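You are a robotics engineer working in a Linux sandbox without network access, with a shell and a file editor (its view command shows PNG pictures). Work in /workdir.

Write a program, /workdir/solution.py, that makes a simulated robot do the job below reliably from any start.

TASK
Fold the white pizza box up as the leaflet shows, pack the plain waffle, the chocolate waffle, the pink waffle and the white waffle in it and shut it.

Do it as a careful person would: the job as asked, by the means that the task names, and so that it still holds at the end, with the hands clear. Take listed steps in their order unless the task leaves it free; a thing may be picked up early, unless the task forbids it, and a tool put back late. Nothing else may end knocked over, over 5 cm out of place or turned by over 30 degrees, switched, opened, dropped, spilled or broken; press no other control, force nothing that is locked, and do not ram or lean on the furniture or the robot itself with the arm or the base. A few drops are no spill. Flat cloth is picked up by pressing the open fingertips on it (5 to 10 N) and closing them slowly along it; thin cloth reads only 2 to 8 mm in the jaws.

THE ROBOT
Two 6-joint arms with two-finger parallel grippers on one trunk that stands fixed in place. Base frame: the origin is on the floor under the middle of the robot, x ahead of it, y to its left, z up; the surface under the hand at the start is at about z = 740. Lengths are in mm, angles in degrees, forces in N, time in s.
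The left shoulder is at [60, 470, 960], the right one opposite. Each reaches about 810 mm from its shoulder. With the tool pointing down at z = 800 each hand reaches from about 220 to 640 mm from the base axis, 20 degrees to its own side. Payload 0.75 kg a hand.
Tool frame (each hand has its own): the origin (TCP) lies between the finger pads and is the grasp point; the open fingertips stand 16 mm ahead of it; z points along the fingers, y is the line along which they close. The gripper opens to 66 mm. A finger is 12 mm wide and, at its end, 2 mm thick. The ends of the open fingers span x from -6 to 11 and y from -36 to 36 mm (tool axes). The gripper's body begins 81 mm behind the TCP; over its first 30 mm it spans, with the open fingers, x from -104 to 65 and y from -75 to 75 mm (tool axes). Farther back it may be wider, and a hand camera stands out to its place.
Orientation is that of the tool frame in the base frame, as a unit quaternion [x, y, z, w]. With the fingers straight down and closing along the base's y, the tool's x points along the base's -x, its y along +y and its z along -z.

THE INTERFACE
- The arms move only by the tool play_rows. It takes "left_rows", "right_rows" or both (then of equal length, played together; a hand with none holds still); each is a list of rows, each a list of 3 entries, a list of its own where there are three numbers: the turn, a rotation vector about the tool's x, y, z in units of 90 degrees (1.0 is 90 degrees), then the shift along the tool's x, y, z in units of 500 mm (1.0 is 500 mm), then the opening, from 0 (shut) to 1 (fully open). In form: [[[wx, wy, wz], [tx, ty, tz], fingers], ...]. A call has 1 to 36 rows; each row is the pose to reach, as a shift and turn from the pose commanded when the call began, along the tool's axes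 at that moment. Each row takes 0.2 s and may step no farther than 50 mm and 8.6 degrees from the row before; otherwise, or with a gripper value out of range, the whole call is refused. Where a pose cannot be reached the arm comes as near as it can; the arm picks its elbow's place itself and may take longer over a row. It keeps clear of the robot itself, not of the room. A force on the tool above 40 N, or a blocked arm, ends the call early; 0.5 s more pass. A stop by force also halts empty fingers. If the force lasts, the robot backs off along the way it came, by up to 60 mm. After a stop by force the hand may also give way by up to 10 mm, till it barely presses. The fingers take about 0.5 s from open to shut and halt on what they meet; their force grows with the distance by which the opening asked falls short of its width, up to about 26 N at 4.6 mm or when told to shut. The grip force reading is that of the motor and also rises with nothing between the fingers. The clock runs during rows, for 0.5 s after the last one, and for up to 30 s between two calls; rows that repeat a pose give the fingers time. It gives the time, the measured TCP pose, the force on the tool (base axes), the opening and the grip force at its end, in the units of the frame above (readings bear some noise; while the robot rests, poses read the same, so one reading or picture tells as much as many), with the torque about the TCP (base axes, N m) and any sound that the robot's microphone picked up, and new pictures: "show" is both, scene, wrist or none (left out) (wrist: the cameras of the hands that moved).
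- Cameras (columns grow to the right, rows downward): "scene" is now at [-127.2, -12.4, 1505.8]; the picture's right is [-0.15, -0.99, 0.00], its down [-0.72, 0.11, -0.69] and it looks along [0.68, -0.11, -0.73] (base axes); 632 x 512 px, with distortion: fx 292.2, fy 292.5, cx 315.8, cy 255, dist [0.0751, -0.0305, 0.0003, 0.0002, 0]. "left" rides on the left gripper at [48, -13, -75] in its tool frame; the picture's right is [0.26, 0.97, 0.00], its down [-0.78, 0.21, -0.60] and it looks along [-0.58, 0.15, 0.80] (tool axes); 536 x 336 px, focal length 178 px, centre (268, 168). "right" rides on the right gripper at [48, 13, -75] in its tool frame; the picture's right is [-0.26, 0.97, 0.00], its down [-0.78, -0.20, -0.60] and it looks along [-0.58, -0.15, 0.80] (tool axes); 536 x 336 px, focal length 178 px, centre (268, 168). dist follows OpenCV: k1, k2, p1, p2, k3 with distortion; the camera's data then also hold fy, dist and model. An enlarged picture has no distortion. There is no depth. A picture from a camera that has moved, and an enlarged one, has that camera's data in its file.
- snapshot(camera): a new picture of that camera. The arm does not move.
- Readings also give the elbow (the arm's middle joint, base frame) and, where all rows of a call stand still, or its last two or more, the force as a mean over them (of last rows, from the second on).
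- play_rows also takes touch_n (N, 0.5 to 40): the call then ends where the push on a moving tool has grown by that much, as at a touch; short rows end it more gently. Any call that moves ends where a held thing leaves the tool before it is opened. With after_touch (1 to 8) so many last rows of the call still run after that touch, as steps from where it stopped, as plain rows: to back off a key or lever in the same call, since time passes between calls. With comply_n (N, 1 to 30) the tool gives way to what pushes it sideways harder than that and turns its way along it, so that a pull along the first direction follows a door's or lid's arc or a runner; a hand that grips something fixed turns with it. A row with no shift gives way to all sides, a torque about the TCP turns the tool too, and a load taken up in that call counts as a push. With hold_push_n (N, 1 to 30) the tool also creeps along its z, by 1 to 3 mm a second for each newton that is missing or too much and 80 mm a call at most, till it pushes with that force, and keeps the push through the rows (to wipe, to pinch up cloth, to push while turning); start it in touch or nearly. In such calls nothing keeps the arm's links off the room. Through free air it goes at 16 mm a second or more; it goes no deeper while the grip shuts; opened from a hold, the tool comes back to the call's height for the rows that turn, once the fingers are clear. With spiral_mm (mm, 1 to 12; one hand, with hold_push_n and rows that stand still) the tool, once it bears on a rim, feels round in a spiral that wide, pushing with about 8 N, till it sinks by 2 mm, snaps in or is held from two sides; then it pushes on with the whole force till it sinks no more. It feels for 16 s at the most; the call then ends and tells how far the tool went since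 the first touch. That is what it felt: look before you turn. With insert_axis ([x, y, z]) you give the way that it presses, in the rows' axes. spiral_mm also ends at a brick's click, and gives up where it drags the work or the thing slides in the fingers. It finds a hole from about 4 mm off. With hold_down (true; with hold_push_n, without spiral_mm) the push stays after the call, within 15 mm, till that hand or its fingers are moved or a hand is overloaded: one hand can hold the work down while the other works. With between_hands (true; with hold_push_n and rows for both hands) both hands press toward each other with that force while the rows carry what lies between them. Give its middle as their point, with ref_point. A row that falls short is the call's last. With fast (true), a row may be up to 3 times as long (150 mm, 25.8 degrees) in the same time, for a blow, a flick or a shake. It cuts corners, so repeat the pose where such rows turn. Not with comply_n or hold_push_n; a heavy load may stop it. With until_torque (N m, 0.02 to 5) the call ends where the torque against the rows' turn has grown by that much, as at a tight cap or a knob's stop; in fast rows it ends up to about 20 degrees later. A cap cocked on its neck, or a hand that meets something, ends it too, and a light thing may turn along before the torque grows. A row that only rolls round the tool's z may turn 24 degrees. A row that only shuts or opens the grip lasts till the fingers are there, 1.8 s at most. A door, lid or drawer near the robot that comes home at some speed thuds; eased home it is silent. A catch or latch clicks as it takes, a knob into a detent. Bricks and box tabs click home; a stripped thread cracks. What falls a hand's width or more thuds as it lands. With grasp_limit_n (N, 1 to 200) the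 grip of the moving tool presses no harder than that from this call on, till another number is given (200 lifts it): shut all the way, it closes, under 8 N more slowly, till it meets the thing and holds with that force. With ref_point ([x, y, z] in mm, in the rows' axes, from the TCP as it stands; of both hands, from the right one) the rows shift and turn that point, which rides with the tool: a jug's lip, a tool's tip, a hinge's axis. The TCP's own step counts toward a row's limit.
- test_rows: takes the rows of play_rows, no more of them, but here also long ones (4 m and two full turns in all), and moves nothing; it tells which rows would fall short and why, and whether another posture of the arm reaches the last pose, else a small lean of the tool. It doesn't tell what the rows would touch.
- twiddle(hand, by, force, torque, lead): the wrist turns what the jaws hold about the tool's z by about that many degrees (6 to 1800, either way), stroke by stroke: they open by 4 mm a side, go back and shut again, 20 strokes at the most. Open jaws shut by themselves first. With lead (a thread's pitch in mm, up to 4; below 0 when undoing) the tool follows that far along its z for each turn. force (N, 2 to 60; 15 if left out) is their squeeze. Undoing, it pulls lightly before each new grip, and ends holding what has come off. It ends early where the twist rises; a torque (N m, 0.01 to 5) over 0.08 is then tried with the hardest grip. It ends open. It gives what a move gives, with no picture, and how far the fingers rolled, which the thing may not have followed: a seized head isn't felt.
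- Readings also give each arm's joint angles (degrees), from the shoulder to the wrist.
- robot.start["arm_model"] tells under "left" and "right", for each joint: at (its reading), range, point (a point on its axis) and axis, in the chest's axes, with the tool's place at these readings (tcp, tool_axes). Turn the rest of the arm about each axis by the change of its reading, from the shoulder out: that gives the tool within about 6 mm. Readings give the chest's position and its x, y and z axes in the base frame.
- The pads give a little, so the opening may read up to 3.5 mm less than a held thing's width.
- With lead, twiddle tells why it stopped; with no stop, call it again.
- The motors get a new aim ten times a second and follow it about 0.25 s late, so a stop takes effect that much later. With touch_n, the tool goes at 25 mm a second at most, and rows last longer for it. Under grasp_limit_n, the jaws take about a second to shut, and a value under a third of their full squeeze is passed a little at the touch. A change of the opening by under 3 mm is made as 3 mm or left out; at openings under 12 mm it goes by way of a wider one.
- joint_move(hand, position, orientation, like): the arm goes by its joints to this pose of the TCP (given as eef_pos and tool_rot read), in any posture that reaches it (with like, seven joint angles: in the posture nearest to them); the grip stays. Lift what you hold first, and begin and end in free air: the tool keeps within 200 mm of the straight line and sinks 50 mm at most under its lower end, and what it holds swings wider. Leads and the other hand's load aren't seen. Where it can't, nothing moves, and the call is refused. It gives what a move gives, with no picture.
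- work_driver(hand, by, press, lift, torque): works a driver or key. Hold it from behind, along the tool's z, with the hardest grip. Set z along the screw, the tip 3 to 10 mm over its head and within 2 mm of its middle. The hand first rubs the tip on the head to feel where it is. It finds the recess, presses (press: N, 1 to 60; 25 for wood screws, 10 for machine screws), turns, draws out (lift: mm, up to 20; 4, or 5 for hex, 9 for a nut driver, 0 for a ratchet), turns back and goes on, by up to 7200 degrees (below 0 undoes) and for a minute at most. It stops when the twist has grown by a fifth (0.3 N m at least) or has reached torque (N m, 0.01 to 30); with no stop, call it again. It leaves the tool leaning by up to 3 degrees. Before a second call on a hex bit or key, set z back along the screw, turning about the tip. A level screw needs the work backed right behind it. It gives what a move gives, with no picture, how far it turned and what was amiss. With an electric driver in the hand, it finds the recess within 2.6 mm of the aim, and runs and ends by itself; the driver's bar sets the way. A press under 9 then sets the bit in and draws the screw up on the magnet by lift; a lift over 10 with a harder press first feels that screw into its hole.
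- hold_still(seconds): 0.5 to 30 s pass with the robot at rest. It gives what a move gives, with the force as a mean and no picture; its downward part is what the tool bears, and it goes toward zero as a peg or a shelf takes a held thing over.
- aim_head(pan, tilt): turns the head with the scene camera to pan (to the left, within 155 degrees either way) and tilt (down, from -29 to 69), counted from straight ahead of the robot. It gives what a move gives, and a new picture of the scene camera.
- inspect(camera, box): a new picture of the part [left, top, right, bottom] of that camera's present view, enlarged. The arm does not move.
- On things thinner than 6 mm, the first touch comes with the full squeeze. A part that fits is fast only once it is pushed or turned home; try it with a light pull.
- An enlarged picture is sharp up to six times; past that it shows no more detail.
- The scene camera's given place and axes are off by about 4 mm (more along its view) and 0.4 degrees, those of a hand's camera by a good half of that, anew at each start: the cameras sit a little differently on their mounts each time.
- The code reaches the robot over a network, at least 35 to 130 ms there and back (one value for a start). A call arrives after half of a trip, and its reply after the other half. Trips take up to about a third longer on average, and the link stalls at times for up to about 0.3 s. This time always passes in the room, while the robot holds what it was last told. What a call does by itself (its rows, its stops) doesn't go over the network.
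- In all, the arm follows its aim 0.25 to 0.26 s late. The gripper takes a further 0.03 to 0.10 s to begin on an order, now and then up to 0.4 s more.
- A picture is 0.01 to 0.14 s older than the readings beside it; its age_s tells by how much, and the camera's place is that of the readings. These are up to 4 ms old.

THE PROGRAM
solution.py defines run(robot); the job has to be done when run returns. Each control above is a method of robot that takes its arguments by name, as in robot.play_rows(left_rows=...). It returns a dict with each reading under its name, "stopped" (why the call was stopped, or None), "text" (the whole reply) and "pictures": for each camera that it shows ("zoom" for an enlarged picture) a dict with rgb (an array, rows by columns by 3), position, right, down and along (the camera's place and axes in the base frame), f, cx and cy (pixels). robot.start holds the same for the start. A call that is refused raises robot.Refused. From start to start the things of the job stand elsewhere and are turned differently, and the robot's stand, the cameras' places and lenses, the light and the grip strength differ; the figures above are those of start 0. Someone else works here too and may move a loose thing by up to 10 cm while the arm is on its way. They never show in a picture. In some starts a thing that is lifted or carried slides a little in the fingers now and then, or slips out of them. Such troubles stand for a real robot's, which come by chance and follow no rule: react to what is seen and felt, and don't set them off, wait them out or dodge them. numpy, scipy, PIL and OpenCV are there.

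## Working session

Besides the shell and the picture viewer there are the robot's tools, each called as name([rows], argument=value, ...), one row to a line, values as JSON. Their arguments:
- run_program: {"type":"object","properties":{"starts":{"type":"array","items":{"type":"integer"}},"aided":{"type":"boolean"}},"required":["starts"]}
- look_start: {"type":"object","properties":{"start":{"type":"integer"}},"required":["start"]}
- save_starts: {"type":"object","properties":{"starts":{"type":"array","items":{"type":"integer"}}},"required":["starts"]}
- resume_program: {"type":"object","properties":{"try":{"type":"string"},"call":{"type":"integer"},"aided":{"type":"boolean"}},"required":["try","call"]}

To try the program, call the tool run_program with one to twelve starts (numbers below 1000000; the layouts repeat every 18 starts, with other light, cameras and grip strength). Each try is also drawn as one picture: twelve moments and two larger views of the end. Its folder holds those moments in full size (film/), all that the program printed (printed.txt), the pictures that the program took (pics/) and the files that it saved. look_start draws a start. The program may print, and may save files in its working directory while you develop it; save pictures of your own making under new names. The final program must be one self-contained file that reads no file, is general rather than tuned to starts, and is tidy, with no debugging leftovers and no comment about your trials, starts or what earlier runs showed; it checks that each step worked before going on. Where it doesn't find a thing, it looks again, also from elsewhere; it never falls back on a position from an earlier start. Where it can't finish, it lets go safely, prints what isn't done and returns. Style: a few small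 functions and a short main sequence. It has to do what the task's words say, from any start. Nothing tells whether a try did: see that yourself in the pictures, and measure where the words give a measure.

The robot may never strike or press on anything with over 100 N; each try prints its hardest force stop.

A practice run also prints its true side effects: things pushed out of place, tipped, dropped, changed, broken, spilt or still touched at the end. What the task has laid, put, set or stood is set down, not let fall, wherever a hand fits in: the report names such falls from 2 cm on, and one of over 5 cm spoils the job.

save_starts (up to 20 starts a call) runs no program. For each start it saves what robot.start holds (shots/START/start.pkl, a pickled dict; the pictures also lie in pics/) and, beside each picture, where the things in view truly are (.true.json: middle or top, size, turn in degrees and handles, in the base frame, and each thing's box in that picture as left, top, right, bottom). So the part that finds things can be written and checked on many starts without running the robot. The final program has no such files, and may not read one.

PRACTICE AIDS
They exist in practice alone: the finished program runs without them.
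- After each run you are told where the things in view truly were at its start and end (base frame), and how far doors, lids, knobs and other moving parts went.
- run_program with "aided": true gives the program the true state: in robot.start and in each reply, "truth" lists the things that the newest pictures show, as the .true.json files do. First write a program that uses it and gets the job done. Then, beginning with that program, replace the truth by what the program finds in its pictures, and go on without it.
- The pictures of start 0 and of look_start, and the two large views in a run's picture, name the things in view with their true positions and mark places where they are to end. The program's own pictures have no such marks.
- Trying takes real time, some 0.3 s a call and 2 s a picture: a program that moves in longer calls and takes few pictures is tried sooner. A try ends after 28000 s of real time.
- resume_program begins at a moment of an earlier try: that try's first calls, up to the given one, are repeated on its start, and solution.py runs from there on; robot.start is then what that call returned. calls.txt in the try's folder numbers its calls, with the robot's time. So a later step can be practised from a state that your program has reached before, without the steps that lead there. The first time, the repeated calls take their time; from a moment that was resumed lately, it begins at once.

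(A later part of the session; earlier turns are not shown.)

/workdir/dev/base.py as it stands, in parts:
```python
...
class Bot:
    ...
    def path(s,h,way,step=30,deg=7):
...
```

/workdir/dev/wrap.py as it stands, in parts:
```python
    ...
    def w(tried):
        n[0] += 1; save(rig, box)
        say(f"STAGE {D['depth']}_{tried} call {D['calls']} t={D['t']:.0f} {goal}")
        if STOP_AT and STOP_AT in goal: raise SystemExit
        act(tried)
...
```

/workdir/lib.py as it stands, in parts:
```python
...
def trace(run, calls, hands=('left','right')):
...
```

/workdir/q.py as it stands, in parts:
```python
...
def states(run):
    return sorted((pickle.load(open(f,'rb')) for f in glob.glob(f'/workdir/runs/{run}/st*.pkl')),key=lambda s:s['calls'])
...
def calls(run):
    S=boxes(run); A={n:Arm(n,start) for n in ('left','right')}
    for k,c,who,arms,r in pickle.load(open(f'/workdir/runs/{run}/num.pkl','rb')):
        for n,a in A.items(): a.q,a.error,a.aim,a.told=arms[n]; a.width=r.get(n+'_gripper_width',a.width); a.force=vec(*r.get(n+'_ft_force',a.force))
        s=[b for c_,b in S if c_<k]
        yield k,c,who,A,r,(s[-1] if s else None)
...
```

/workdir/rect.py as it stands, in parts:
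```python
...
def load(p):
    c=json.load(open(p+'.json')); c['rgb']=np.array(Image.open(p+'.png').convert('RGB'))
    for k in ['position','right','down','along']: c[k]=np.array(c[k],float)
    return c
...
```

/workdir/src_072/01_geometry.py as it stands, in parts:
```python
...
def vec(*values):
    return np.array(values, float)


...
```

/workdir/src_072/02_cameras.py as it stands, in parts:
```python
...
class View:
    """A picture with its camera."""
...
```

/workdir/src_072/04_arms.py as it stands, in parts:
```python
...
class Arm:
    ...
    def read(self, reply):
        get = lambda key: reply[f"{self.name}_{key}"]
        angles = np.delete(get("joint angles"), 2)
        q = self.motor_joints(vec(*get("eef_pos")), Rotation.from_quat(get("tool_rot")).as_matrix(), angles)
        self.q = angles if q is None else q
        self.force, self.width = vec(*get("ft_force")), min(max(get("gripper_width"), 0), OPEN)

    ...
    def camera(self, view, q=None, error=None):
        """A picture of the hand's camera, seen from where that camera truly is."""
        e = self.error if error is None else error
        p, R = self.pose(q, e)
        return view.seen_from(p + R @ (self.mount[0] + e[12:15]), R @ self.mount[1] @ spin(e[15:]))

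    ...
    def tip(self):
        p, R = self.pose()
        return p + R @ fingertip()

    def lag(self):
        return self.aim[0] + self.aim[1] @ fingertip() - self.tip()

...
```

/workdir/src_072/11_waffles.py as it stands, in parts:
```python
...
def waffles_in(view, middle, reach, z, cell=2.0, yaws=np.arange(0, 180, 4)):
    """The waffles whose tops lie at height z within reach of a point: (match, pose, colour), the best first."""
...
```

```bash
cd /workdir; cat t7.py | head -40; cat lookpic.py; ls runs/073_start104/pics | tail -60 | tr '\n' ' '; grep -n "sight_waffle\|pack_one" runs/073_start104/trace.txt | cut -c1-150 | head -50
```

```text
import sys; sys.argv=['x']; exec(open('looks.py').read())
def views(run, calls):
    d = f'/workdir/runs/{run}/'; S = pickle.load(open(sorted(glob.glob(d + 'st*.pkl'))[0], 'rb'))
    NUM = pickle.load(open(d + 'num.pkl', 'rb')); zooms = dict(zip([n[0] for n in NUM if n[1] == 'inspect'], sorted(glob.glob(d + 'pics/*_zoom.png'), key=lambda f: int(f.split('/')[-1][:-9]))))
    scenes = dict(zip([n[0] for n in NUM if n[1] == 'aim_head'], sorted(glob.glob(d + 'pics/*_scene.png'))[1:]))
    for k in calls:
        axes = View(picture(scenes[max(c for c in scenes if c < k)])).axes
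        yield k, View(picture(zooms[k])).nudged((S['rig']['head_error'] @ axes.T).ravel())
def state(run, call):
    S = pickle.load(open(f'/workdir/runs/{run}/st{call}.pkl', 'rb')); return Box(S['pose'], **S['folds'])
  for run, c0, calls in (('070_start62', 697, (738, 741, 744)), ('070_start58', 934, (971, 974, 977))):
    box = state(run, c0); G=[g | {"flap": box.folds["flap"]} for g in AJAR] + [SHUT]
    for k, v in views(run, calls):
        t=time.process_time()
        s, sh = sighting(Fake(v), box, G, 140, 36); s2, sh2 = sighting(Fake(v), s, G, 8, 3)
        print(run, k, round(sh,2), s.pose, folded(s.folds), '\n     ', round(sh2,2), s2.pose, folded(s2.folds), round(time.process_time()-t,1))
        overlay(v, s2, f'pics/t7_{k}.png')
# lookpic.py run call... -> the picture file of each call
import sys, pickle, glob, os
run = sys.argv[1]; NUM = pickle.load(open(f'/workdir/runs/{run}/num.pkl', 'rb'))
files = sorted(glob.glob(f'/workdir/runs/{run}/pics/*.png'), key=lambda f: int(os.path.basename(f).split('_')[0]))
files = [f for f in files if not os.path.basename(f).startswith('000')]
calls = [n[0] for n in NUM if n[1] in ('inspect', 'snapshot', 'aim_head')]
assert len(files) == len(calls), (len(files), len(calls))
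print(*[files[calls.index(int(c))] for c in sys.argv[2:]])
721_zoom.json 721_zoom.png 722_zoom.json 722_zoom.png 723_zoom.json 723_zoom.png 731_zoom.json 731_zoom.png 732_zoom.json 732_zoom.png 733_zoom.json 733_zoom.png 734_zoom.json 734_zoom.png 742_zoom.json 742_zoom.png 743_zoom.json 743_zoom.png 744_zoom.json 744_zoom.png 745_zoom.json 745_zoom.png 754_zoom.json 754_zoom.png 755_zoom.json 755_zoom.png 756_zoom.json 756_zoom.png 757_zoom.json 757_zoom.png 765_zoom.json 765_zoom.png 766_zoom.json 766_zoom.png 767_zoom.json 767_zoom.png 768_zoom.json 768_zoom.png 776_zoom.json 776_zoom.png 777_zoom.json 777_zoom.png 778_zoom.json 778_zoom.png 779_zoom.json 779_zoom.png 788_zoom.json 788_zoom.png 789_zoom.json 789_zoom.png 790_zoom.json 790_zoom.png 798_zoom.json 798_zoom.png 799_zoom.json 799_zoom.png 800_zoom.json 800_zoom.png 801_zoom.json 801_zoom.png 661:      #560 1139s joint pack_one<next_one R tip[ 687.2 -262.6  858.7] F[-12.  -3.  -1.] w31.7 
662:      #561 1142s play_ pack_one<next_one R tip[ 690.  -264.   794.3] F[1. 0. 1.] w65.9 
663:      #562 1142s snaps sight_waffle<sight_waffle 
665:      #563 1144s play_ pack_one<next_one R tip[ 681.  -267.1  755.8] F[-6. -2.  6.] w65.9 
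666:      #564 1145s play_ pack_one<next_one R tip[ 683.1 -267.   756.1] F[-0.  0.  6.] w65.9 
667:      #565 1147s play_ pack_one<next_one R tip[ 683.3 -266.4  753.9] F[2. 1. 6.] w50.0 
668:      #566 1149s hold_ pack_one<next_one 
669:      #567 1151s play_ pack_one<next_one R tip[ 680.9 -268.4  803.4] F[-3. -1. -1.] w18.7 
670:   STOP #567 ['pack_one', 'next_one'] stopped in row 5 (right hand): the held thing left the tool; the commanded pose is now the measured one
671:  TROUBLE Slip stopped in row 5 (right hand): the held thing left the tool; the commanded pose is now the measured one @ next_one>pack_one>move>pl
685:      #577 1168s joint pack_one<next_one R tip[ 693.5 -265.3  858.4] F[-12.  -2.  -0.] w65.5 
686:      #578 1171s play_ pack_one<next_one R tip[ 694.6 -265.9  796.9] F[2. 1. 3.] w65.5 
687:      #579 1171s snaps sight_waffle<sight_waffle 
689:      #580 1173s play_ pack_one<next_one R tip[ 687.5 -268.7  756.4] F[-11.  -3.   6.] w65.9 
690:      #581 1175s play_ pack_one<next_one R tip[ 689.8 -268.   756.6] F[-7. -1.  5.] w65.9 
691:      #582 1177s play_ pack_one<next_one R tip[ 691.8 -267.6  754.4] F[7. 2. 7.] w48.6 
692:      #583 1178s hold_ pack_one<next_one 
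693:      #584 1185s play_ pack_one<next_one R tip[428.7 -25.  815.4] F[-10.  -9.   1.] w45.4 
694:      #585 1185s snaps sight_waffle<sight_waffle 
696:  TROUBLE Trouble the right arm cannot reach [439. -25. 771.] @ next_one>pack_one>move>play>orders
710:      #595 1202s joint pack_one<next_one R tip[ 604.7 -269.5  857.1] F[-11.  -4.  -1.] w65.5 
711:      #596 1204s play_ pack_one<next_one R tip[ 603.5 -267.2  795.3] F[0. 1. 3.] w65.5 
712:      #597 1204s snaps sight_waffle<sight_waffle 
714:      #598 1206s play_ pack_one<next_one R tip[ 596.2 -269.8  751.2] F[-2. -1.  3.] w65.5 
715:      #599 1208s play_ pack_one<next_one R tip[ 599.3 -268.6  749. ] F[-11.  -4.   3.] w65.5 
716:      #600 1210s play_ pack_one<next_one R tip[ 600.9 -267.9  748.5] F[6. 2. 2.] w46.8 
717:      #601 1212s hold_ pack_one<next_one 
718:      #602 1218s play_ pack_one<next_one R tip[340.  -23.1 816.6] F[-4. -8. -1.] w46.8 
719:      #603 1218s snaps sight_waffle<sight_waffle 
721:      #604 1221s play_ pack_one<next_one R tip[341.4 -24.7 758. ] F[0. 1. 1.] w46.8 
722:      #605 1222s play_ pack_one<next_one R tip[340.  -23.8 753.6] F[0. 1. 2.] w46.8 
723:      #606 1223s play_ pack_one<next_one R tip[340.5 -24.6 752.6] F[1. 2. 2.] w57.6 
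724:      #607 1224s play_ pack_one<next_one R tip[341.5 -24.2 768.8] F[ 0.  0. -3.] w57.6 
725:      #608 1228s play_ rise<pack_one R tip[321.1 -73.5 928.4] F[ 4.  7. -1.] w57.6 
736:      #614 1243s joint pack_one<next_one R tip[ 518.7 -276.   855. ] F[-6. -3.  0.] w57.6 
737:      #615 1245s play_ pack_one<next_one R tip[ 520.3 -273.1  795.5] F[ 1. -0.  1.] w65.9 
738:      #616 1245s snaps sight_waffle<sight_waffle 
740:      #617 1247s play_ pack_one<next_one R tip[ 514.  -275.7  762.7] F[1. 0. 2.] w65.9 
741:      #618 1248s play_ pack_one<next_one R tip[ 514.4 -275.3  759.8] F[-6. -3.  1.] w65.9 
742:      #619 1250s play_ pack_one<next_one R tip[ 515.4 -274.7  759.8] F[-3. -1.  1.] w46.8 
743:      #620 1252s hold_ pack_one<next_one 
744:      #621 1258s play_ pack_one<next_one R tip[429.  -87.5 815.3] F[-5. -6.  1.] w46.8 
745:      #622 1258s snaps sight_waffle<sight_waffle 
747:      #623 1260s play_ pack_one<next_one R tip[429.3 -89.5 757.7] F[0. 0. 2.] w46.8 
748:      #624 1261s play_ pack_one<next_one R tip[429.4 -89.7 754.3] F[-6. -5.  2.] w46.8 
749:      #625 1262s play_ pack_one<next_one R tip[429.7 -88.9 754.2] F[-4. -4.  2.] w58.0 
750:      #626 1264s play_ pack_one<next_one R tip[429.7 -89.6 769. ] F[ 0.  0. -3.] w58.0 
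751:      #627 1268s play_ rise<pack_one R tip[ 403.4 -135.   929.6] F[ 6.  6. -1.] w58.0 
```

```bash
cd /workdir; grep -l draw_nearer runs/*/trace.txt; for r in $(grep -l draw_nearer runs/*/trace.txt | grep -v 073); do echo $r; grep -E 'draw_nearer|WAFFLES' $r | grep -v 'joint\|rise' | cut -c1-130 | tail -22; done; cat shots/14/pics/*scene.true.json | head -c 3000
```

```text
runs/067_start14/trace.txt
runs/067_start32/trace.txt
runs/072_start86/trace.txt
runs/073_start104/trace.txt
runs/067_start14/trace.txt
  WAFFLES [array([ 774., -254.,   96.]), array([ 688., -258.,   88.]), array([ 604., -262.,   96.]), array([ 520., -268.,   92.])]
  WAFFLES [array([ 774., -254.,   96.]), array([ 688., -258.,   88.]), array([ 604., -262.,   96.]), array([ 520., -268.,   92.])]
  WAFFLES [array([ 774., -254.,   96.]), array([414., -20.,   0.]), array([326., -24.,   0.]), array([ 520., -268.,   92.])]
      #80 126s play_ come_down<draw_nearer R tip[ 761.7 -256.2  783.4] F[-5. -1.  3.] w0.0 
      #81 128s play_ come_down<draw_nearer R tip[ 761.3 -257.3  774.4] F[-5. -1.  2.] w0.0 
      #82 129s play_ draw_nearer<fold_tray R tip[ 752.4 -260.2  774.7] F[14.  4. -3.] w0.0 
      #83 132s play_ draw_nearer<fold_tray R tip[ 655.8 -289.1  774.7] F[ 8.  3. -3.] w0.0 
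  WAFFLES [array([ 678., -282.,   96.]), array([414., -20.,   0.]), array([326., -24.,   0.]), array([ 520., -268.,   92.])]
runs/067_start32/trace.txt
  WAFFLES [array([ 776., -264.,   96.]), array([ 690., -268.,   88.]), array([ 606., -272.,   96.]), array([ 520., -276.,   92.])]
  WAFFLES [array([ 776., -264.,   96.]), array([ 690., -268.,   88.]), array([ 606., -272.,   96.]), array([ 520., -276.,   92.])]
  WAFFLES [array([ 776., -264.,   96.]), array([414., -22.,   0.]), array([326., -24.,   0.]), array([ 522., -276.,   92.])]
      #80 122s play_ come_down<draw_nearer R tip[ 763.8 -267.5  783.6] F[-4. -1.  2.] w0.0 
      #81 123s play_ come_down<draw_nearer R tip[ 763.8 -267.5  774.1] F[-10.  -3.   4.] w0.0 
      #82 124s play_ draw_nearer<fold_tray R tip[ 754.6 -269.3  774.5] F[13.  4. -4.] w0.0 
      #83 127s play_ draw_nearer<fold_tray R tip[ 657.4 -298.8  772.5] F[ 8.  2. -4.] w0.0 
  WAFFLES [array([ 770., -266.,   96.]), array([414., -22.,   0.]), array([326., -24.,   0.]), array([ 522., -276.,   92.])]
      #89 137s play_ come_down<draw_nearer R tip[ 756.5 -270.   778.5] F[-10.  -3.   2.] w0.0 
      #90 139s play_ come_down<draw_nearer R tip[ 757.4 -269.6  772.8] F[-10.  -4.   4.] w0.0 
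      #91 140s play_ draw_nearer<fold_tray R tip[ 747.9 -271.8  774.2] F[13.  4. -3.] w0.0 
      #92 143s play_ draw_nearer<fold_tray R tip[ 652.9 -300.5  773.8] F[ 7.  2. -2.] w0.0 
  WAFFLES [array([ 668., -294.,  100.]), array([414., -22.,   0.]), array([326., -24.,   0.]), array([ 522., -276.,   92.])]
runs/072_start86/trace.txt
  WAFFLES [array([ 766., -266.,   96.]), array([412., -22.,   0.]), array([322., -24.,   0.]), array([408., -88.,   0.])]
      #696 1371s play_ come_down<draw_nearer R tip[ 751.4 -269.8  778.3] F[-6. -2.  1.] w0.0 
      #697 1372s play_ come_down<draw_nearer R tip[ 755.3 -268.8  775.7] F[-3. -1.  3.] w0.0 
      #698 1373s play_ draw_nearer<next_one R tip[ 745.9 -271.3  775.8] F[13.  4. -3.] w0.0 
      #699 1376s play_ draw_nearer<next_one R tip[ 646.5 -300.5  770.6] F[ 7.  2. -3.] w0.0 
  WAFFLES [array([ 754., -270.,   96.]), array([412., -22.,   0.]), array([322., -24.,   0.]), array([408., -88.,   0.])]
      #707 1397s play_ come_down<draw_nearer R tip[ 742.4 -273.8  779.9] F[0. 0. 1.] w0.0 
      #708 1398s play_ come_down<draw_nearer R tip[ 741.2 -273.   773.2] F[-10.  -2.   5.] w0.0 
      #709 1399s play_ draw_nearer<next_one R tip[ 733.9 -276.1  775.4] F[12.  3. -3.] w0.0 
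      #710 1402s play_ draw_nearer<next_one R tip[ 634.5 -303.2  769.4] F[ 7.  2. -5.] w0.0 
  WAFFLES [array([ 730., -276.,   96.]), array([412., -22.,   0.]), array([322., -24.,   0.]), array([408., -88.,   0.])]
      #718 1423s play_ come_down<draw_nearer R tip[ 715.8 -280.   775.8] F[-5. -1.  3.] w0.0 
      #719 1424s play_ come_down<draw_nearer R tip[ 719.1 -278.6  773.9] F[-5. -2.  4.] w0.0 
      #720 1426s play_ draw_nearer<next_one R tip[ 710.7 -281.1  774.6] F[10.  3. -2.] w0.0 
      #721 1429s play_ draw_nearer<next_one R tip[ 611.3 -312.1  768.1] F[ 7.  3. -4.] w0.0 
  WAFFLES [array([ 700., -284.,   96.]), array([412., -22.,   0.]), array([322., -24.,   0.]), array([408., -88.,   0.])]
      #729 1448s play_ come_down<draw_nearer R tip[ 684.7 -287.4  778.3] F[-3. -1.  2.] w0.0 
      #730 1450s play_ come_down<draw_nearer R tip[ 687.5 -286.3  774.2] F[-6. -1.  3.] w0.0 
      #731 1451s play_ draw_nearer<next_one R tip[ 679.1 -290.5  775.1] F[ 9.  2. -2.] w0.0 
      #732 1454s play_ draw_nearer<next_one R tip[ 581.4 -318.6  773.7] F[ 5.  3. -2.] w0.0 
  WAFFLES [array([ 686., -290.,   96.]), array([412., -22.,   0.]), array([322., -24.,   0.]), array([408., -88.,   0.])]
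  WAFFLES [array([324., -90.,   0.]), array([412., -22.,   0.]), array([322., -22.,   0.]), array([408., -88.,   0.])]
{"time_s": 0.0, "things": [{"name": "white pizza box", "centre": [383.0, 198.0, 741.0], "size": [213.0, 158.0, 3.0], "yaw": -173.0, "tilt": 0, "foot_top_z": [740.0, 743.0], "box": [246, 258, 304, 318]}, {"name": "plain waffle", "centre": [764.0, -263.0, 760.0], "size": [76.0, 52.0, 21.0], "yaw": 96.0, "tilt": 0, "foot_top_z": [750.0, 771.0], "box": [410, 205, 435, 219]}, {"name": "white pizza box inside", "top": [384.0, 196.0, 743.0], "size": [186.0, 121.0], "yaw": -173.0}, {"name": "chocolate waffle", "centre": [680.0, -268.0, 760.0], "size": [76.0, 52.0, 21.0], "yaw": 89.0, "tilt": 0, "foot_top_z": [750.0, 771.0], "box": [414, 220, 439, 236]}, {"name": "pink waffle", "centre": [596.0, -272.0, 760.0], "size": [76.0, 52.0, 21.0], "yaw": 95.0, "tilt": 0, "foot_top_z": [750.0, 771.0], "box": [416, 238, 444, 253]}, {"name": "white waffle", "centre": [512.0, -277.0, 760.0], "size": [76.0, 52.0, 21.0], "yaw": 91.0, "tilt": 0, "foot_top_z": [750.0, 771.0], "box": [420, 256, 449, 275]}, {"name": "white pizza box back wall", "centre": [396.0, 95.0, 741.0], "moves": "turns", "axis": [-0.99, -0.12, 0.0], "pivot": [393.0, 120.0, 741.0], "now": -0.0, "shut_open": [90.0, 0.0], "box": [302, 259, 320, 317]}, {"name": "white pizza box right back ear", "centre": [266.0, 79.0, 741.0], "handles": [[273.0, 58.0, 741.0]], "moves": "turns", "axis": [-0.99, -0.12, 0.0], "pivot": [262.0, 107.0, 741.0], "now": 0.0, "shut_open": [90.0, 0.0], "box": [299, 317, 320, 333]}, {"name": "white pizza box left back ear", "centre": [527.0, 112.0, 741.0], "handles": [[519.0, 89.0, 741.0]], "moves": "turns", "axis": [-0.99, -0.12, 0.0], "pivot": [524.0, 139.0, 741.0], "now": 0.0, "shut_open":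 [90.0, 0.0], "box": [303, 248, 320, 259]}, {"name": "white pizza box right side", "centre": [253.0, 182.0, 741.0], "moves": "turns", "axis": [-0.12, 0.99, 0.0], "pivot": [278.0, 185.0, 741.0], "now": 0.0, "shut_open": [90.0, 0.0], "box": [244, 316, 300, 334]}, {"name": "white pizza box left side", "centre": [514.0, 214.0, 741.0], "moves": "turns", "axis": [0.12, -0.99, 0.0], "pivot": [489.0, 211.0, 741.0], "now": 0.0, "shut_open": [90.0, 0.0], "box": [257, 247, 304, 259]}, {"name": "white pizza box lid", "centre": [409.0, -4.0, 741.0], "moves": "turns", "axis": [-0.99, -0.12, 0.0], "pivot": [399.0, 70.0, 741.0], "now": 0.0, "shut_open": [90.0, 0.0], "box": [319, 260, 372, 317]}, {"name": "white pizza box front wall", "centre": [370.0, 302.0, 741.0], "moves": "turns", "axis": [0.99, 0.12, 0.0], "pivot": [374.0, 277.0, 741.0], "now": -0.0, "shut_open": [90.0, 0.0], "box": [227, 258, 256, 318]}, {"name": "amplifier chassis", "centre": [465.0, -715.0, 796.0], "size": [314.0, 224.0, 112.0], "yaw": -90.0, "tilt": 0, "foot_top_z": [740.0, 852.0], "box": [525, 243, 637, 335]}, {"name": "white pizza box wall top", "centre": [367.0, 330.0, 741.0], "moves": "turns", "axis": [0.99, 0.12, 0.0], "pivot": [367.0, 326.0, 741.0], "now": -0.0, "shut_open": [90.0, 0.0], "box": [225, 259, 240, 316]}, {"name": "whit
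```

```bash
cd /workdir; cat > sg.py <<'E'
import sys,os,re,json; runs=sys.argv[1:]; exec(open('q.py').read())
from PIL import Image
def picture(f):
    d=json.load(open(f[:-4]+'.json')); d['rgb']=np.array(Image.open(f).convert('RGB')); return d
def pics(run):
    NUM = pickle.load(open(f'/workdir/runs/{run}/num.pkl', 'rb'))
    files = sorted(glob.glob(f'/workdir/runs/{run}/pics/*.png'), key=lambda f: int(os.path.basename(f).split('_')[0]))
    files = [f for f in files if not os.path.basename(f).startswith('000')]
    return dict(zip([n[0] for n in NUM if n[1] in ('inspect', 'snapshot', 'aim_head')],files))
if __name__=='__main__':
  for run in runs:
    P=pics(run); S=states(run)[0]; prev=None
    W=[(int(m[1]),[vec(*map(float,a.split(','))) for a in re.findall(r'array\(\[(.*?)\]\)',m[2])]) for m in re.finditer(r'#(\d+) .*\n  WAFFLES (.*)',open(f'runs/{run}/trace.txt').read())]
    for k,c,who,A,r,b in calls(run):
        if c=='snapshot' and who[0]=='sight_waffle':
            a=A['right']; a.mount=S['arms'][1][3]; v=a.camera(View(picture(P[k]))); tip=a.tip()
            held=a.width<60
            if held: continue
            pose=min([w for c_,ws in W if c_<k for w in ws][-4:],key=lambda w:np.linalg.norm(w[:2]-tip[:2]))
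            tops=np.arange(755,783,2.0)
            res=[(waffles_in(v,pose[:2],(18,18),t-2.5,1.0,pose[2]+np.arange(-8,9,2))+[(0,pose,0)])[0] for t in tops]
            m=np.array([x[0] for x in res]); i=m.argmax()
            print(run[4:],k,pose,'top',tops[i],res[i][1]-pose,' '.join(f'{100*x:.0f}' for x in m))
E
time python3 sg.py 073_start104 072_start86 073_start87 073_start88 073_start89 073_start90 073_start91 073_start92 073_start93 073_start94 073_start95 073_start96 073_start97
```

```text
start104 562 [ 688. -264.   88.] top 765.0 [-7. -3.  2.] 75 83 88 94 95 95 91 87 79 70 61 54 46 37
start104 579 [ 694. -266.   92.] top 763.0 [-7. -2. -2.] 76 82 90 94 96 95 92 88 81 73 64 55 45 37
start104 597 [ 604. -268.   96.] top 767.0 [-6. -2.  0.] 75 82 90 97 102 104 106 103 96 88 78 64 51 41
start104 616 [ 520. -274.   92.] top 769.0 [-5.  0.  0.] 69 76 82 89 95 98 102 102 98 92 83 74 60 48
start86 640 [ 682. -270.   88.] top 769.0 [-5. -2.  2.] 55 62 71 78 85 90 94 96 93 89 83 73 65 56
start86 659 [ 596. -274.   96.] top 771.0 [-3.  0. -2.] 54 62 70 79 87 95 101 106 108 104 97 88 78 64
start86 678 [ 512. -278.   92.] top 771.0 [-2.  0. -2.] 57 64 71 79 88 95 99 104 104 99 93 85 75 62
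start86 741 [ 686. -290.   96.] top 771.0 [-5. -1.  0.] 49 57 67 75 84 92 102 106 111 106 100 87 75 60
start87 597 [ 592. -282.   96.] top 773.0 [-5.  3. -2.] 41 49 56 65 74 84 92 100 104 106 103 95 82 68
start87 614 [ 508. -284.   88.] top 773.0 [-5.  4. -2.] 38 44 51 59 68 77 83 87 90 92 87 80 74 66
start87 631 [ 422. -284.   92.] top 771.0 [-4.  2.  0.] 50 58 66 74 81 89 96 100 102 101 97 89 78 63
start87 648 [ 338. -284.   88.] top 771.0 [-4.  0.  0.] 52 59 66 74 82 87 92 97 98 94 90 82 72 58
start88 715 [ 346. -302.   88.] top 771.0 [0. 1. 0.] 57 66 74 81 90 97 103 106 110 107 100 92 78 64
start88 734 [ 432. -312.   80.] top 773.0 [-3.  3.  0.] 43 50 57 66 74 82 90 95 95 98 92 84 76 65
start88 753 [ 516. -318.   88.] top 769.0 [-3.  2. -2.] 54 62 70 79 87 93 102 107 106 103 100 92 79 65
start88 771 [ 600. -326.   84.] top 771.0 [-4.  2. -2.] 54 62 69 78 86 92 98 102 103 102 96 88 78 63
start89 567 [ 338. -332.   96.] top 771.0 [-1.  1.  0.] 57 64 73 81 89 95 101 106 110 109 106 97 86 73
start89 584 [ 424. -330.   88.] top 769.0 [-3.  1.  0.] 47 55 63 71 79 87 94 99 98 96 91 82 73 62
start89 601 [ 508. -328.   92.] top 769.0 [-4.  0.  2.] 64 71 80 89 97 102 105 107 105 100 93 83 72 58
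start89 618 [ 592. -324.   92.] top 767.0 [-6. -2. -2.] 70 78 85 92 98 101 105 105 100 94 87 77 65 50
start90 608 [ 280. -260.   92.] top 771.0 [-1.  1. -2.] 58 65 74 83 90 97 103 107 109 103 98 86 76 60
start90 625 [ 366. -264.   84.] top 771.0 [-3.  1.  0.] 46 52 61 70 80 86 93 95 96 92 84 75 65 53
start90 643 [ 450. -268.   88.] top 755.0 [0. 0. 0.] 0 0 0 0 0 0 0 0 0 0 0 0 0 0
start90 654 [ 356. -260.   92.] top 769.0 [-2.  1. -2.] 57 65 74 82 90 98 104 105 105 99 91 81 68 53
start90 671 [ 534. -274.   84.] top 767.0 [-4.  2.  2.] 68 75 82 89 95 101 102 98 95 89 77 63 50 42
start91 626 [ 424. -268.  100.] top 771.0 [-3. -1. -2.] 60 68 76 84 91 98 102 106 108 104 100 88 75 61
start91 645 [ 508. -260.   92.] top 771.0 [-3. -2.  0.] 44 52 59 68 75 81 89 93 94 91 87 78 71 63
start91 662 [ 592. -254.   96.] top 771.0 [-3. -1.  2.] 59 67 75 82 90 97 101 103 103 99 91 82 71 56
start91 680 [ 676. -246.   92.] top 771.0 [-4. -2.  2.] 45 53 62 72 82 92 101 103 106 97 90 75 62 46
start92 595 [ 600. -260.   96.] top 771.0 [-5.  1.  0.] 48 56 64 74 83 91 99 104 108 108 103 94 83 70
start92 614 [ 516. -266.   88.] top 773.0 [-5.  2.  2.] 43 50 57 64 73 82 89 93 95 96 94 86 77 68
start92 633 [ 430. -270.   96.] top 771.0 [-2.  1.  0.] 57 64 72 80 88 96 101 105 107 105 99 90 80 68
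start92 652 [ 346. -276.   92.] top 769.0 [-1.  2.  0.] 59 66 73 81 88 94 100 102 100 100 96 88 78 65
start93 638 [ 612. -278.   88.] top 769.0 [-7. -1.  2.] 47 55 64 75 85 94 100 107 106 102 90 79 65 52
start93 656 [ 528. -272.   84.] top 771.0 [-5. -1. -2.] 47 53 60 68 76 82 87 89 90 89 83 78 68 60
start93 675 [ 442. -266.   88.] top 771.0 [-3. -1.  0.] 57 65 73 80 88 95 101 105 106 104 97 87 79 68
start93 694 [ 358. -262.   84.] top 769.0 [-2.  2.  0.] 56 64 70 79 85 90 97 102 102 100 95 86 77 65
start94 576 [ 338. -290.   96.] top 771.0 [-1.  0. -2.] 57 65 73 81 89 95 102 107 111 110 105 97 84 72
start94 593 [ 424. -290.   88.] top 771.0 [-3.  2. -2.] 40 48 55 63 72 82 89 95 97 96 96 89 79 69
start94 611 [ 508. -288.   92.] top 773.0 [-3.  1.  2.] 51 59 68 75 83 90 98 103 105 106 103 96 85 73
start94 629 [ 592. -286.   88.] top 771.0 [-3.  1.  2.] 53 61 68 75 82 90 95 102 104 101 95 91 83 73
start95 626 [ 576. -324.  100.] top 771.0 [-4.  5.  0.] 56 64 72 80 88 96 102 107 110 107 104 94 84 71
start95 643 [ 492. -334.   92.] top 771.0 [-4.  4.  2.] 43 50 57 65 74 80 87 92 96 95 92 86 77 69
start95 660 [ 408. -346.  100.] top 771.0 [-3.  4.  0.] 54 62 70 77 86 94 100 103 106 105 100 92 80 67
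start95 677 [ 324. -356.   96.] top 771.0 [-2.  2.  0.] 55 63 71 79 87 94 100 103 104 102 97 88 75 63
start96 635 [ 662. -326.   80.] top 775.0 [-6. -2.  2.] 31 36 45 54 64 75 84 95 102 107 108 101 91 78
start96 652 [ 578. -310.   76.] top 773.0 [-3.  1. -2.] 40 48 54 62 70 79 88 93 96 99 97 91 85 76
start96 669 [ 496. -292.   80.] top 773.0 [-3.  0.  0.] 50 58 66 74 83 90 97 103 105 107 104 95 87 75
start96 686 [ 412. -276.   76.] top 771.0 [-1.  2.  0.] 56 64 72 79 87 92 99 101 104 103 96 90 79 67
start97 586 [ 320. -264.   76.] top 771.0 [-2.  2. -2.] 63 71 79 86 92 100 106 107 110 107 103 92 83 70
start97 603 [ 400. -292.   68.] top 771.0 [-2.  4.  0.] 44 51 59 67 76 83 91 97 99 99 97 86 79 68
start97 620 [ 480. -318.   72.] top 771.0 [-3.  4.  2.] 55 62 71 78 85 93 98 101 105 102 97 91 81 71
start97 637 [ 560. -346.   68.] top 769.0 [-3.  6.  2.] 57 65 72 79 86 91 97 101 99 99 94 88 78 67
real	0m10.293s
user	0m10.155s
sys	0m0.104s
```

```bash
cd /workdir; cat > sg2.py <<'E'
import sys; R_=sys.argv[1:]; sys.argv=['x']; __name__='m'; exec(open('sg.py').read())
for run in R_:
    P=pics(run); S=states(run)[0]
    for k,c,who,A,r,b in calls(run):
        if c=='snapshot' and who[0]=='sight_waffle':
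            a=A['right']; a.mount=S['arms'][1][3]; v=a.camera(View(picture(P[k]))); tip=a.tip()
            if a.width>60: continue
            pose=vec(*tip[:2],b.pose[2]); tops=tip[2]+11+np.arange(-10,11,2.0)
            res=[(waffles_in(v,pose[:2],(12,12),t-2.5,1.0,pose[2]+np.arange(-8,9,2))+[(0,pose,0)])[0] for t in tops]
            m=np.array([x[0] for x in res]); i=m.argmax()
            print(run[4:],k,'tip',tip,'lag',a.lag(),'dz',(tops[i]-tip[2]-11).round(),res[i][1]-pose,' '.join(f'{100*x:.0f}' for x in m), a.q.round(), a.aim[1][:,2].round(2)*10)
E
python3 sg2.py 073_start104 072_start86 073_start87 073_start88 073_start89 073_start91 073_start96 073_start97
```

```text
start104 585 tip [428.7 -25.  815.4] lag [1.1 1.3 1.1] dz 2.0 [-1. -1.  0.] 54 56 59 59 60 59 60 56 54 47 40 [42. 60. 39. 25. 85. 39.] [-3.4  2.6 -9. ]
start104 603 tip [340.  -23.1 816.6] lag [ 1.8 -0.8 -0.1] dz 4.0 [1. 0. 0.] 41 45 52 59 67 73 78 81 79 75 67 [58. 42. 70.  1. 67. 61.] [  0.   0. -10.]
start104 622 tip [429.  -87.5 815.3] lag [0.3 0.1 1.2] dz -6.0 [3. 0. 0.] 77 81 85 83 77 67 55 44 32 0 0 [46. 43. 68.  0. 68. 49.] [  0.   0. -10.]
start86 646 tip [412.4 -22.7 815.3] lag [ 0.5 -0.1  1.2] dz -6.0 [2. 0. 0.] 51 53 56 56 56 56 55 52 48 43 40 [45. 50. 58. 20. 69. 40.] [-1.7  2.7 -9.5]
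start86 665 tip [322.5 -22.8 816.8] lag [ 2.4  0.2 -0.3] dz 0.0 [3. 0. 0.] 55 59 64 66 68 68 65 58 49 38 28 [59. 41. 71.  1. 67. 62.] [  0.   0. -10.]
start86 684 tip [410.6 -85.7 814.6] lag [ 1.4 -0.5  1.9] dz 0.0 [2. 0. 0.] 58 66 72 77 80 81 78 70 56 44 32 [48. 42. 70.  1. 67. 50.] [  0.   0. -10.]
start86 747 tip [323.3 -87.5 815. ] lag [ 0.8 -0.4  1.5] dz -4.0 [ 1. -0.  0.] 75 80 84 86 82 72 61 49 39 31 0 [59. 41. 73. -7. 79. 64.] [-0.  -2.8 -9.6]
start87 603 tip [428.6 -22.5 815.8] lag [ 2.3 -1.9  0.7] dz 0.0 [1. 0. 0.] 56 64 70 73 79 79 76 71 59 45 34 [ 55.  50.  55. -11.  68.  56.] [ 1.7 -0.  -9.8]
start87 620 tip [339.3 -23.  815.9] lag [ 3.7 -0.8  0.6] dz 0.0 [0. 1. 0.] 45 51 55 61 62 66 63 61 56 54 46 [60. 44. 67. -2. 68. 58.] [  0.   0. -10.]
start87 637 tip [430.3 -88.  814.8] lag [ 0.1 -0.4  1.7] dz 0.0 [3. 0. 0.] 58 65 71 76 81 83 80 72 60 50 37 [47. 44. 66. -2. 69. 46.] [  0.   0. -10.]
start87 654 tip [341.9 -90.9 815.8] lag [0.7 0.3 0.7] dz -2.0 [2. 0. 0.] 66 71 74 80 80 79 73 61 47 35 27 [55. 33. 86. -2. 59. 54.] [  0.   0. -10.]
start88 721 tip [429.3 -22.6 815.9] lag [-0.8  0.7  0.6] dz -2.0 [0. 1. 0.] 70 78 83 86 88 88 83 75 63 51 39 [  52.   49.   57.   -6.   69. -120.] [ 1.7 -0.  -9.8]
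start88 740 tip [339.9 -21.2 814.9] lag [0.7 0.4 1.6] dz 0.0 [0. 1. 0.] 50 55 59 64 65 65 64 60 56 52 44 [57. 43. 68.  2. 70. 61.] [  0.   0. -10.]
start88 759 tip [426.4 -84.6 815.1] lag [ 1.4 -1.2  1.4] dz 2.0 [ 3. -0.  0.] 51 58 62 69 74 77 78 75 68 58 46 [45. 44. 67.  2. 70. 49.] [  0.   0. -10.]
start88 777 tip [339.2 -86.2 815.4] lag [ 0.6 -1.6  1.1] dz 2.0 [ 1. -0.  0.] 52 59 64 71 77 79 81 77 70 59 45 [52. 33. 87.  2. 61. 57.] [  0.   0. -10.]
start89 573 tip [429.  -22.5 816. ] lag [1.2 0.4 0.5] dz -2.0 [0. 1. 0.] 71 75 78 81 83 81 78 71 59 48 36 [  56.   51.   54.  -13.   70. -119.] [ 1.7 -0.  -9.8]
start89 590 tip [341.8 -19.1 816.2] lag [ 1.1 -0.2  0.3] dz -4.0 [2. 1. 0.] 59 65 69 70 70 68 64 59 54 49 42 [60. 45. 64. -4. 71. 62.] [  0.   0. -10.]
start89 607 tip [429.2 -83.6 815.3] lag [ 1.6 -0.   1.2] dz -6.0 [3. 0. 0.] 75 81 83 82 79 73 62 51 41 31 25 [48. 46. 63. -5. 72. 51.] [  0.   0. -10.]
start89 624 tip [341.8 -83.  815.5] lag [ 0.9 -0.4  1. ] dz -2.0 [ 3. -0.  0.] 63 67 69 71 71 69 63 54 44 33 30 [56. 35. 83. -5. 63. 58.] [  0.   0. -10.]
start91 632 tip [426.6 -22.9 816.4] lag [ 1.8 -0.7  0.1] dz -2.0 [2. 1. 0.] 74 78 80 81 83 79 74 65 54 43 33 [  53.   47.   61.   -9.   67. -125.] [ 1.7 -0.  -9.8]
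start91 651 tip [340.  -23.8 817.2] lag [ 0.2  0.3 -0.7] dz -4.0 [ 0. -0.  0.] 60 63 65 65 63 56 48 43 36 34 30 [57. 41. 71. -0. 68. 55.] [  0.   0. -10.]
start91 668 tip [424.4 -86.4 816. ] lag [ 2.5 -0.7  0.5] dz -2.0 [ 1. -0.  0.] 66 73 77 82 83 81 76 65 53 42 32 [45. 42. 70. -0. 69. 44.] [  0.   0. -10.]
start91 686 tip [337.  -86.9 816.9] lag [ 1.6 -0.2 -0.4] dz -8.0 [ 7. -2.  0.] 93 97 94 81 64 46 29 0 0 0 0 [ 63.  33.  90. -26.  62.  74.] [ 3.4 -2.  -9.2]
start96 641 tip [428.1 -24.5 814.9] lag [ 2.3 -0.3  1.6] dz 2.0 [3. 0. 0.] 54 50 45 56 63 64 67 66 62 51 38 [ 57.  45.  66. -21.  57.  63.] [ 3.4  0.  -9.4]
start96 658 tip [339.6 -24.1 815.1] lag [ 2.9 -0.9  1.4] dz 2.0 [2. 0. 0.] 46 50 56 61 66 71 74 73 70 64 58 [59. 43. 68. -1. 68. 55.] [  0.   0. -10.]
start96 675 tip [429.1 -89.  816.1] lag [1.5 0.3 0.4] dz 0.0 [1. 0. 0.] 60 67 73 77 82 82 80 73 64 53 41 [47. 43. 67. -1. 68. 44.] [  0.   0. -10.]
start96 692 tip [340.9 -89.7 815.5] lag [1.4 0.4 1. ] dz -2.0 [2. 0. 0.] 66 72 76 80 82 80 74 64 52 39 32 [54. 32. 87. -1. 59. 51.] [  0.   0. -10.]
start97 592 tip [427.7 -25.8 814.7] lag [0.5 0.4 1.8] dz -2.0 [0. 1. 0.] 72 80 85 88 89 89 83 76 64 52 39 [  54.   49.   57.   -9.   69. -129.] [ 1.7 -0.  -9.8]
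start97 609 tip [338.4 -24.6 815.5] lag [1.8 0.2 1. ] dz 0.0 [0. 1. 0.] 52 58 63 69 71 73 73 69 63 57 50 [58. 43. 68. -0. 70. 53.] [  0.   0. -10.]
start97 626 tip [426.1 -88.7 815.6] lag [ 1.5 -0.   0.9] dz -2.0 [0. 0. 0.] 63 70 75 81 84 82 77 70 60 49 38 [46. 43. 67. -0. 70. 41.] [  0.   0. -10.]
start97 643 tip [338.8 -89.5 816.2] lag [0.6 0.1 0.3] dz 0.0 [2. 0. 0.] 56 64 70 75 80 82 81 75 66 55 41 [54. 33. 86. -0. 61. 48.] [  0.   0. -10.]
```

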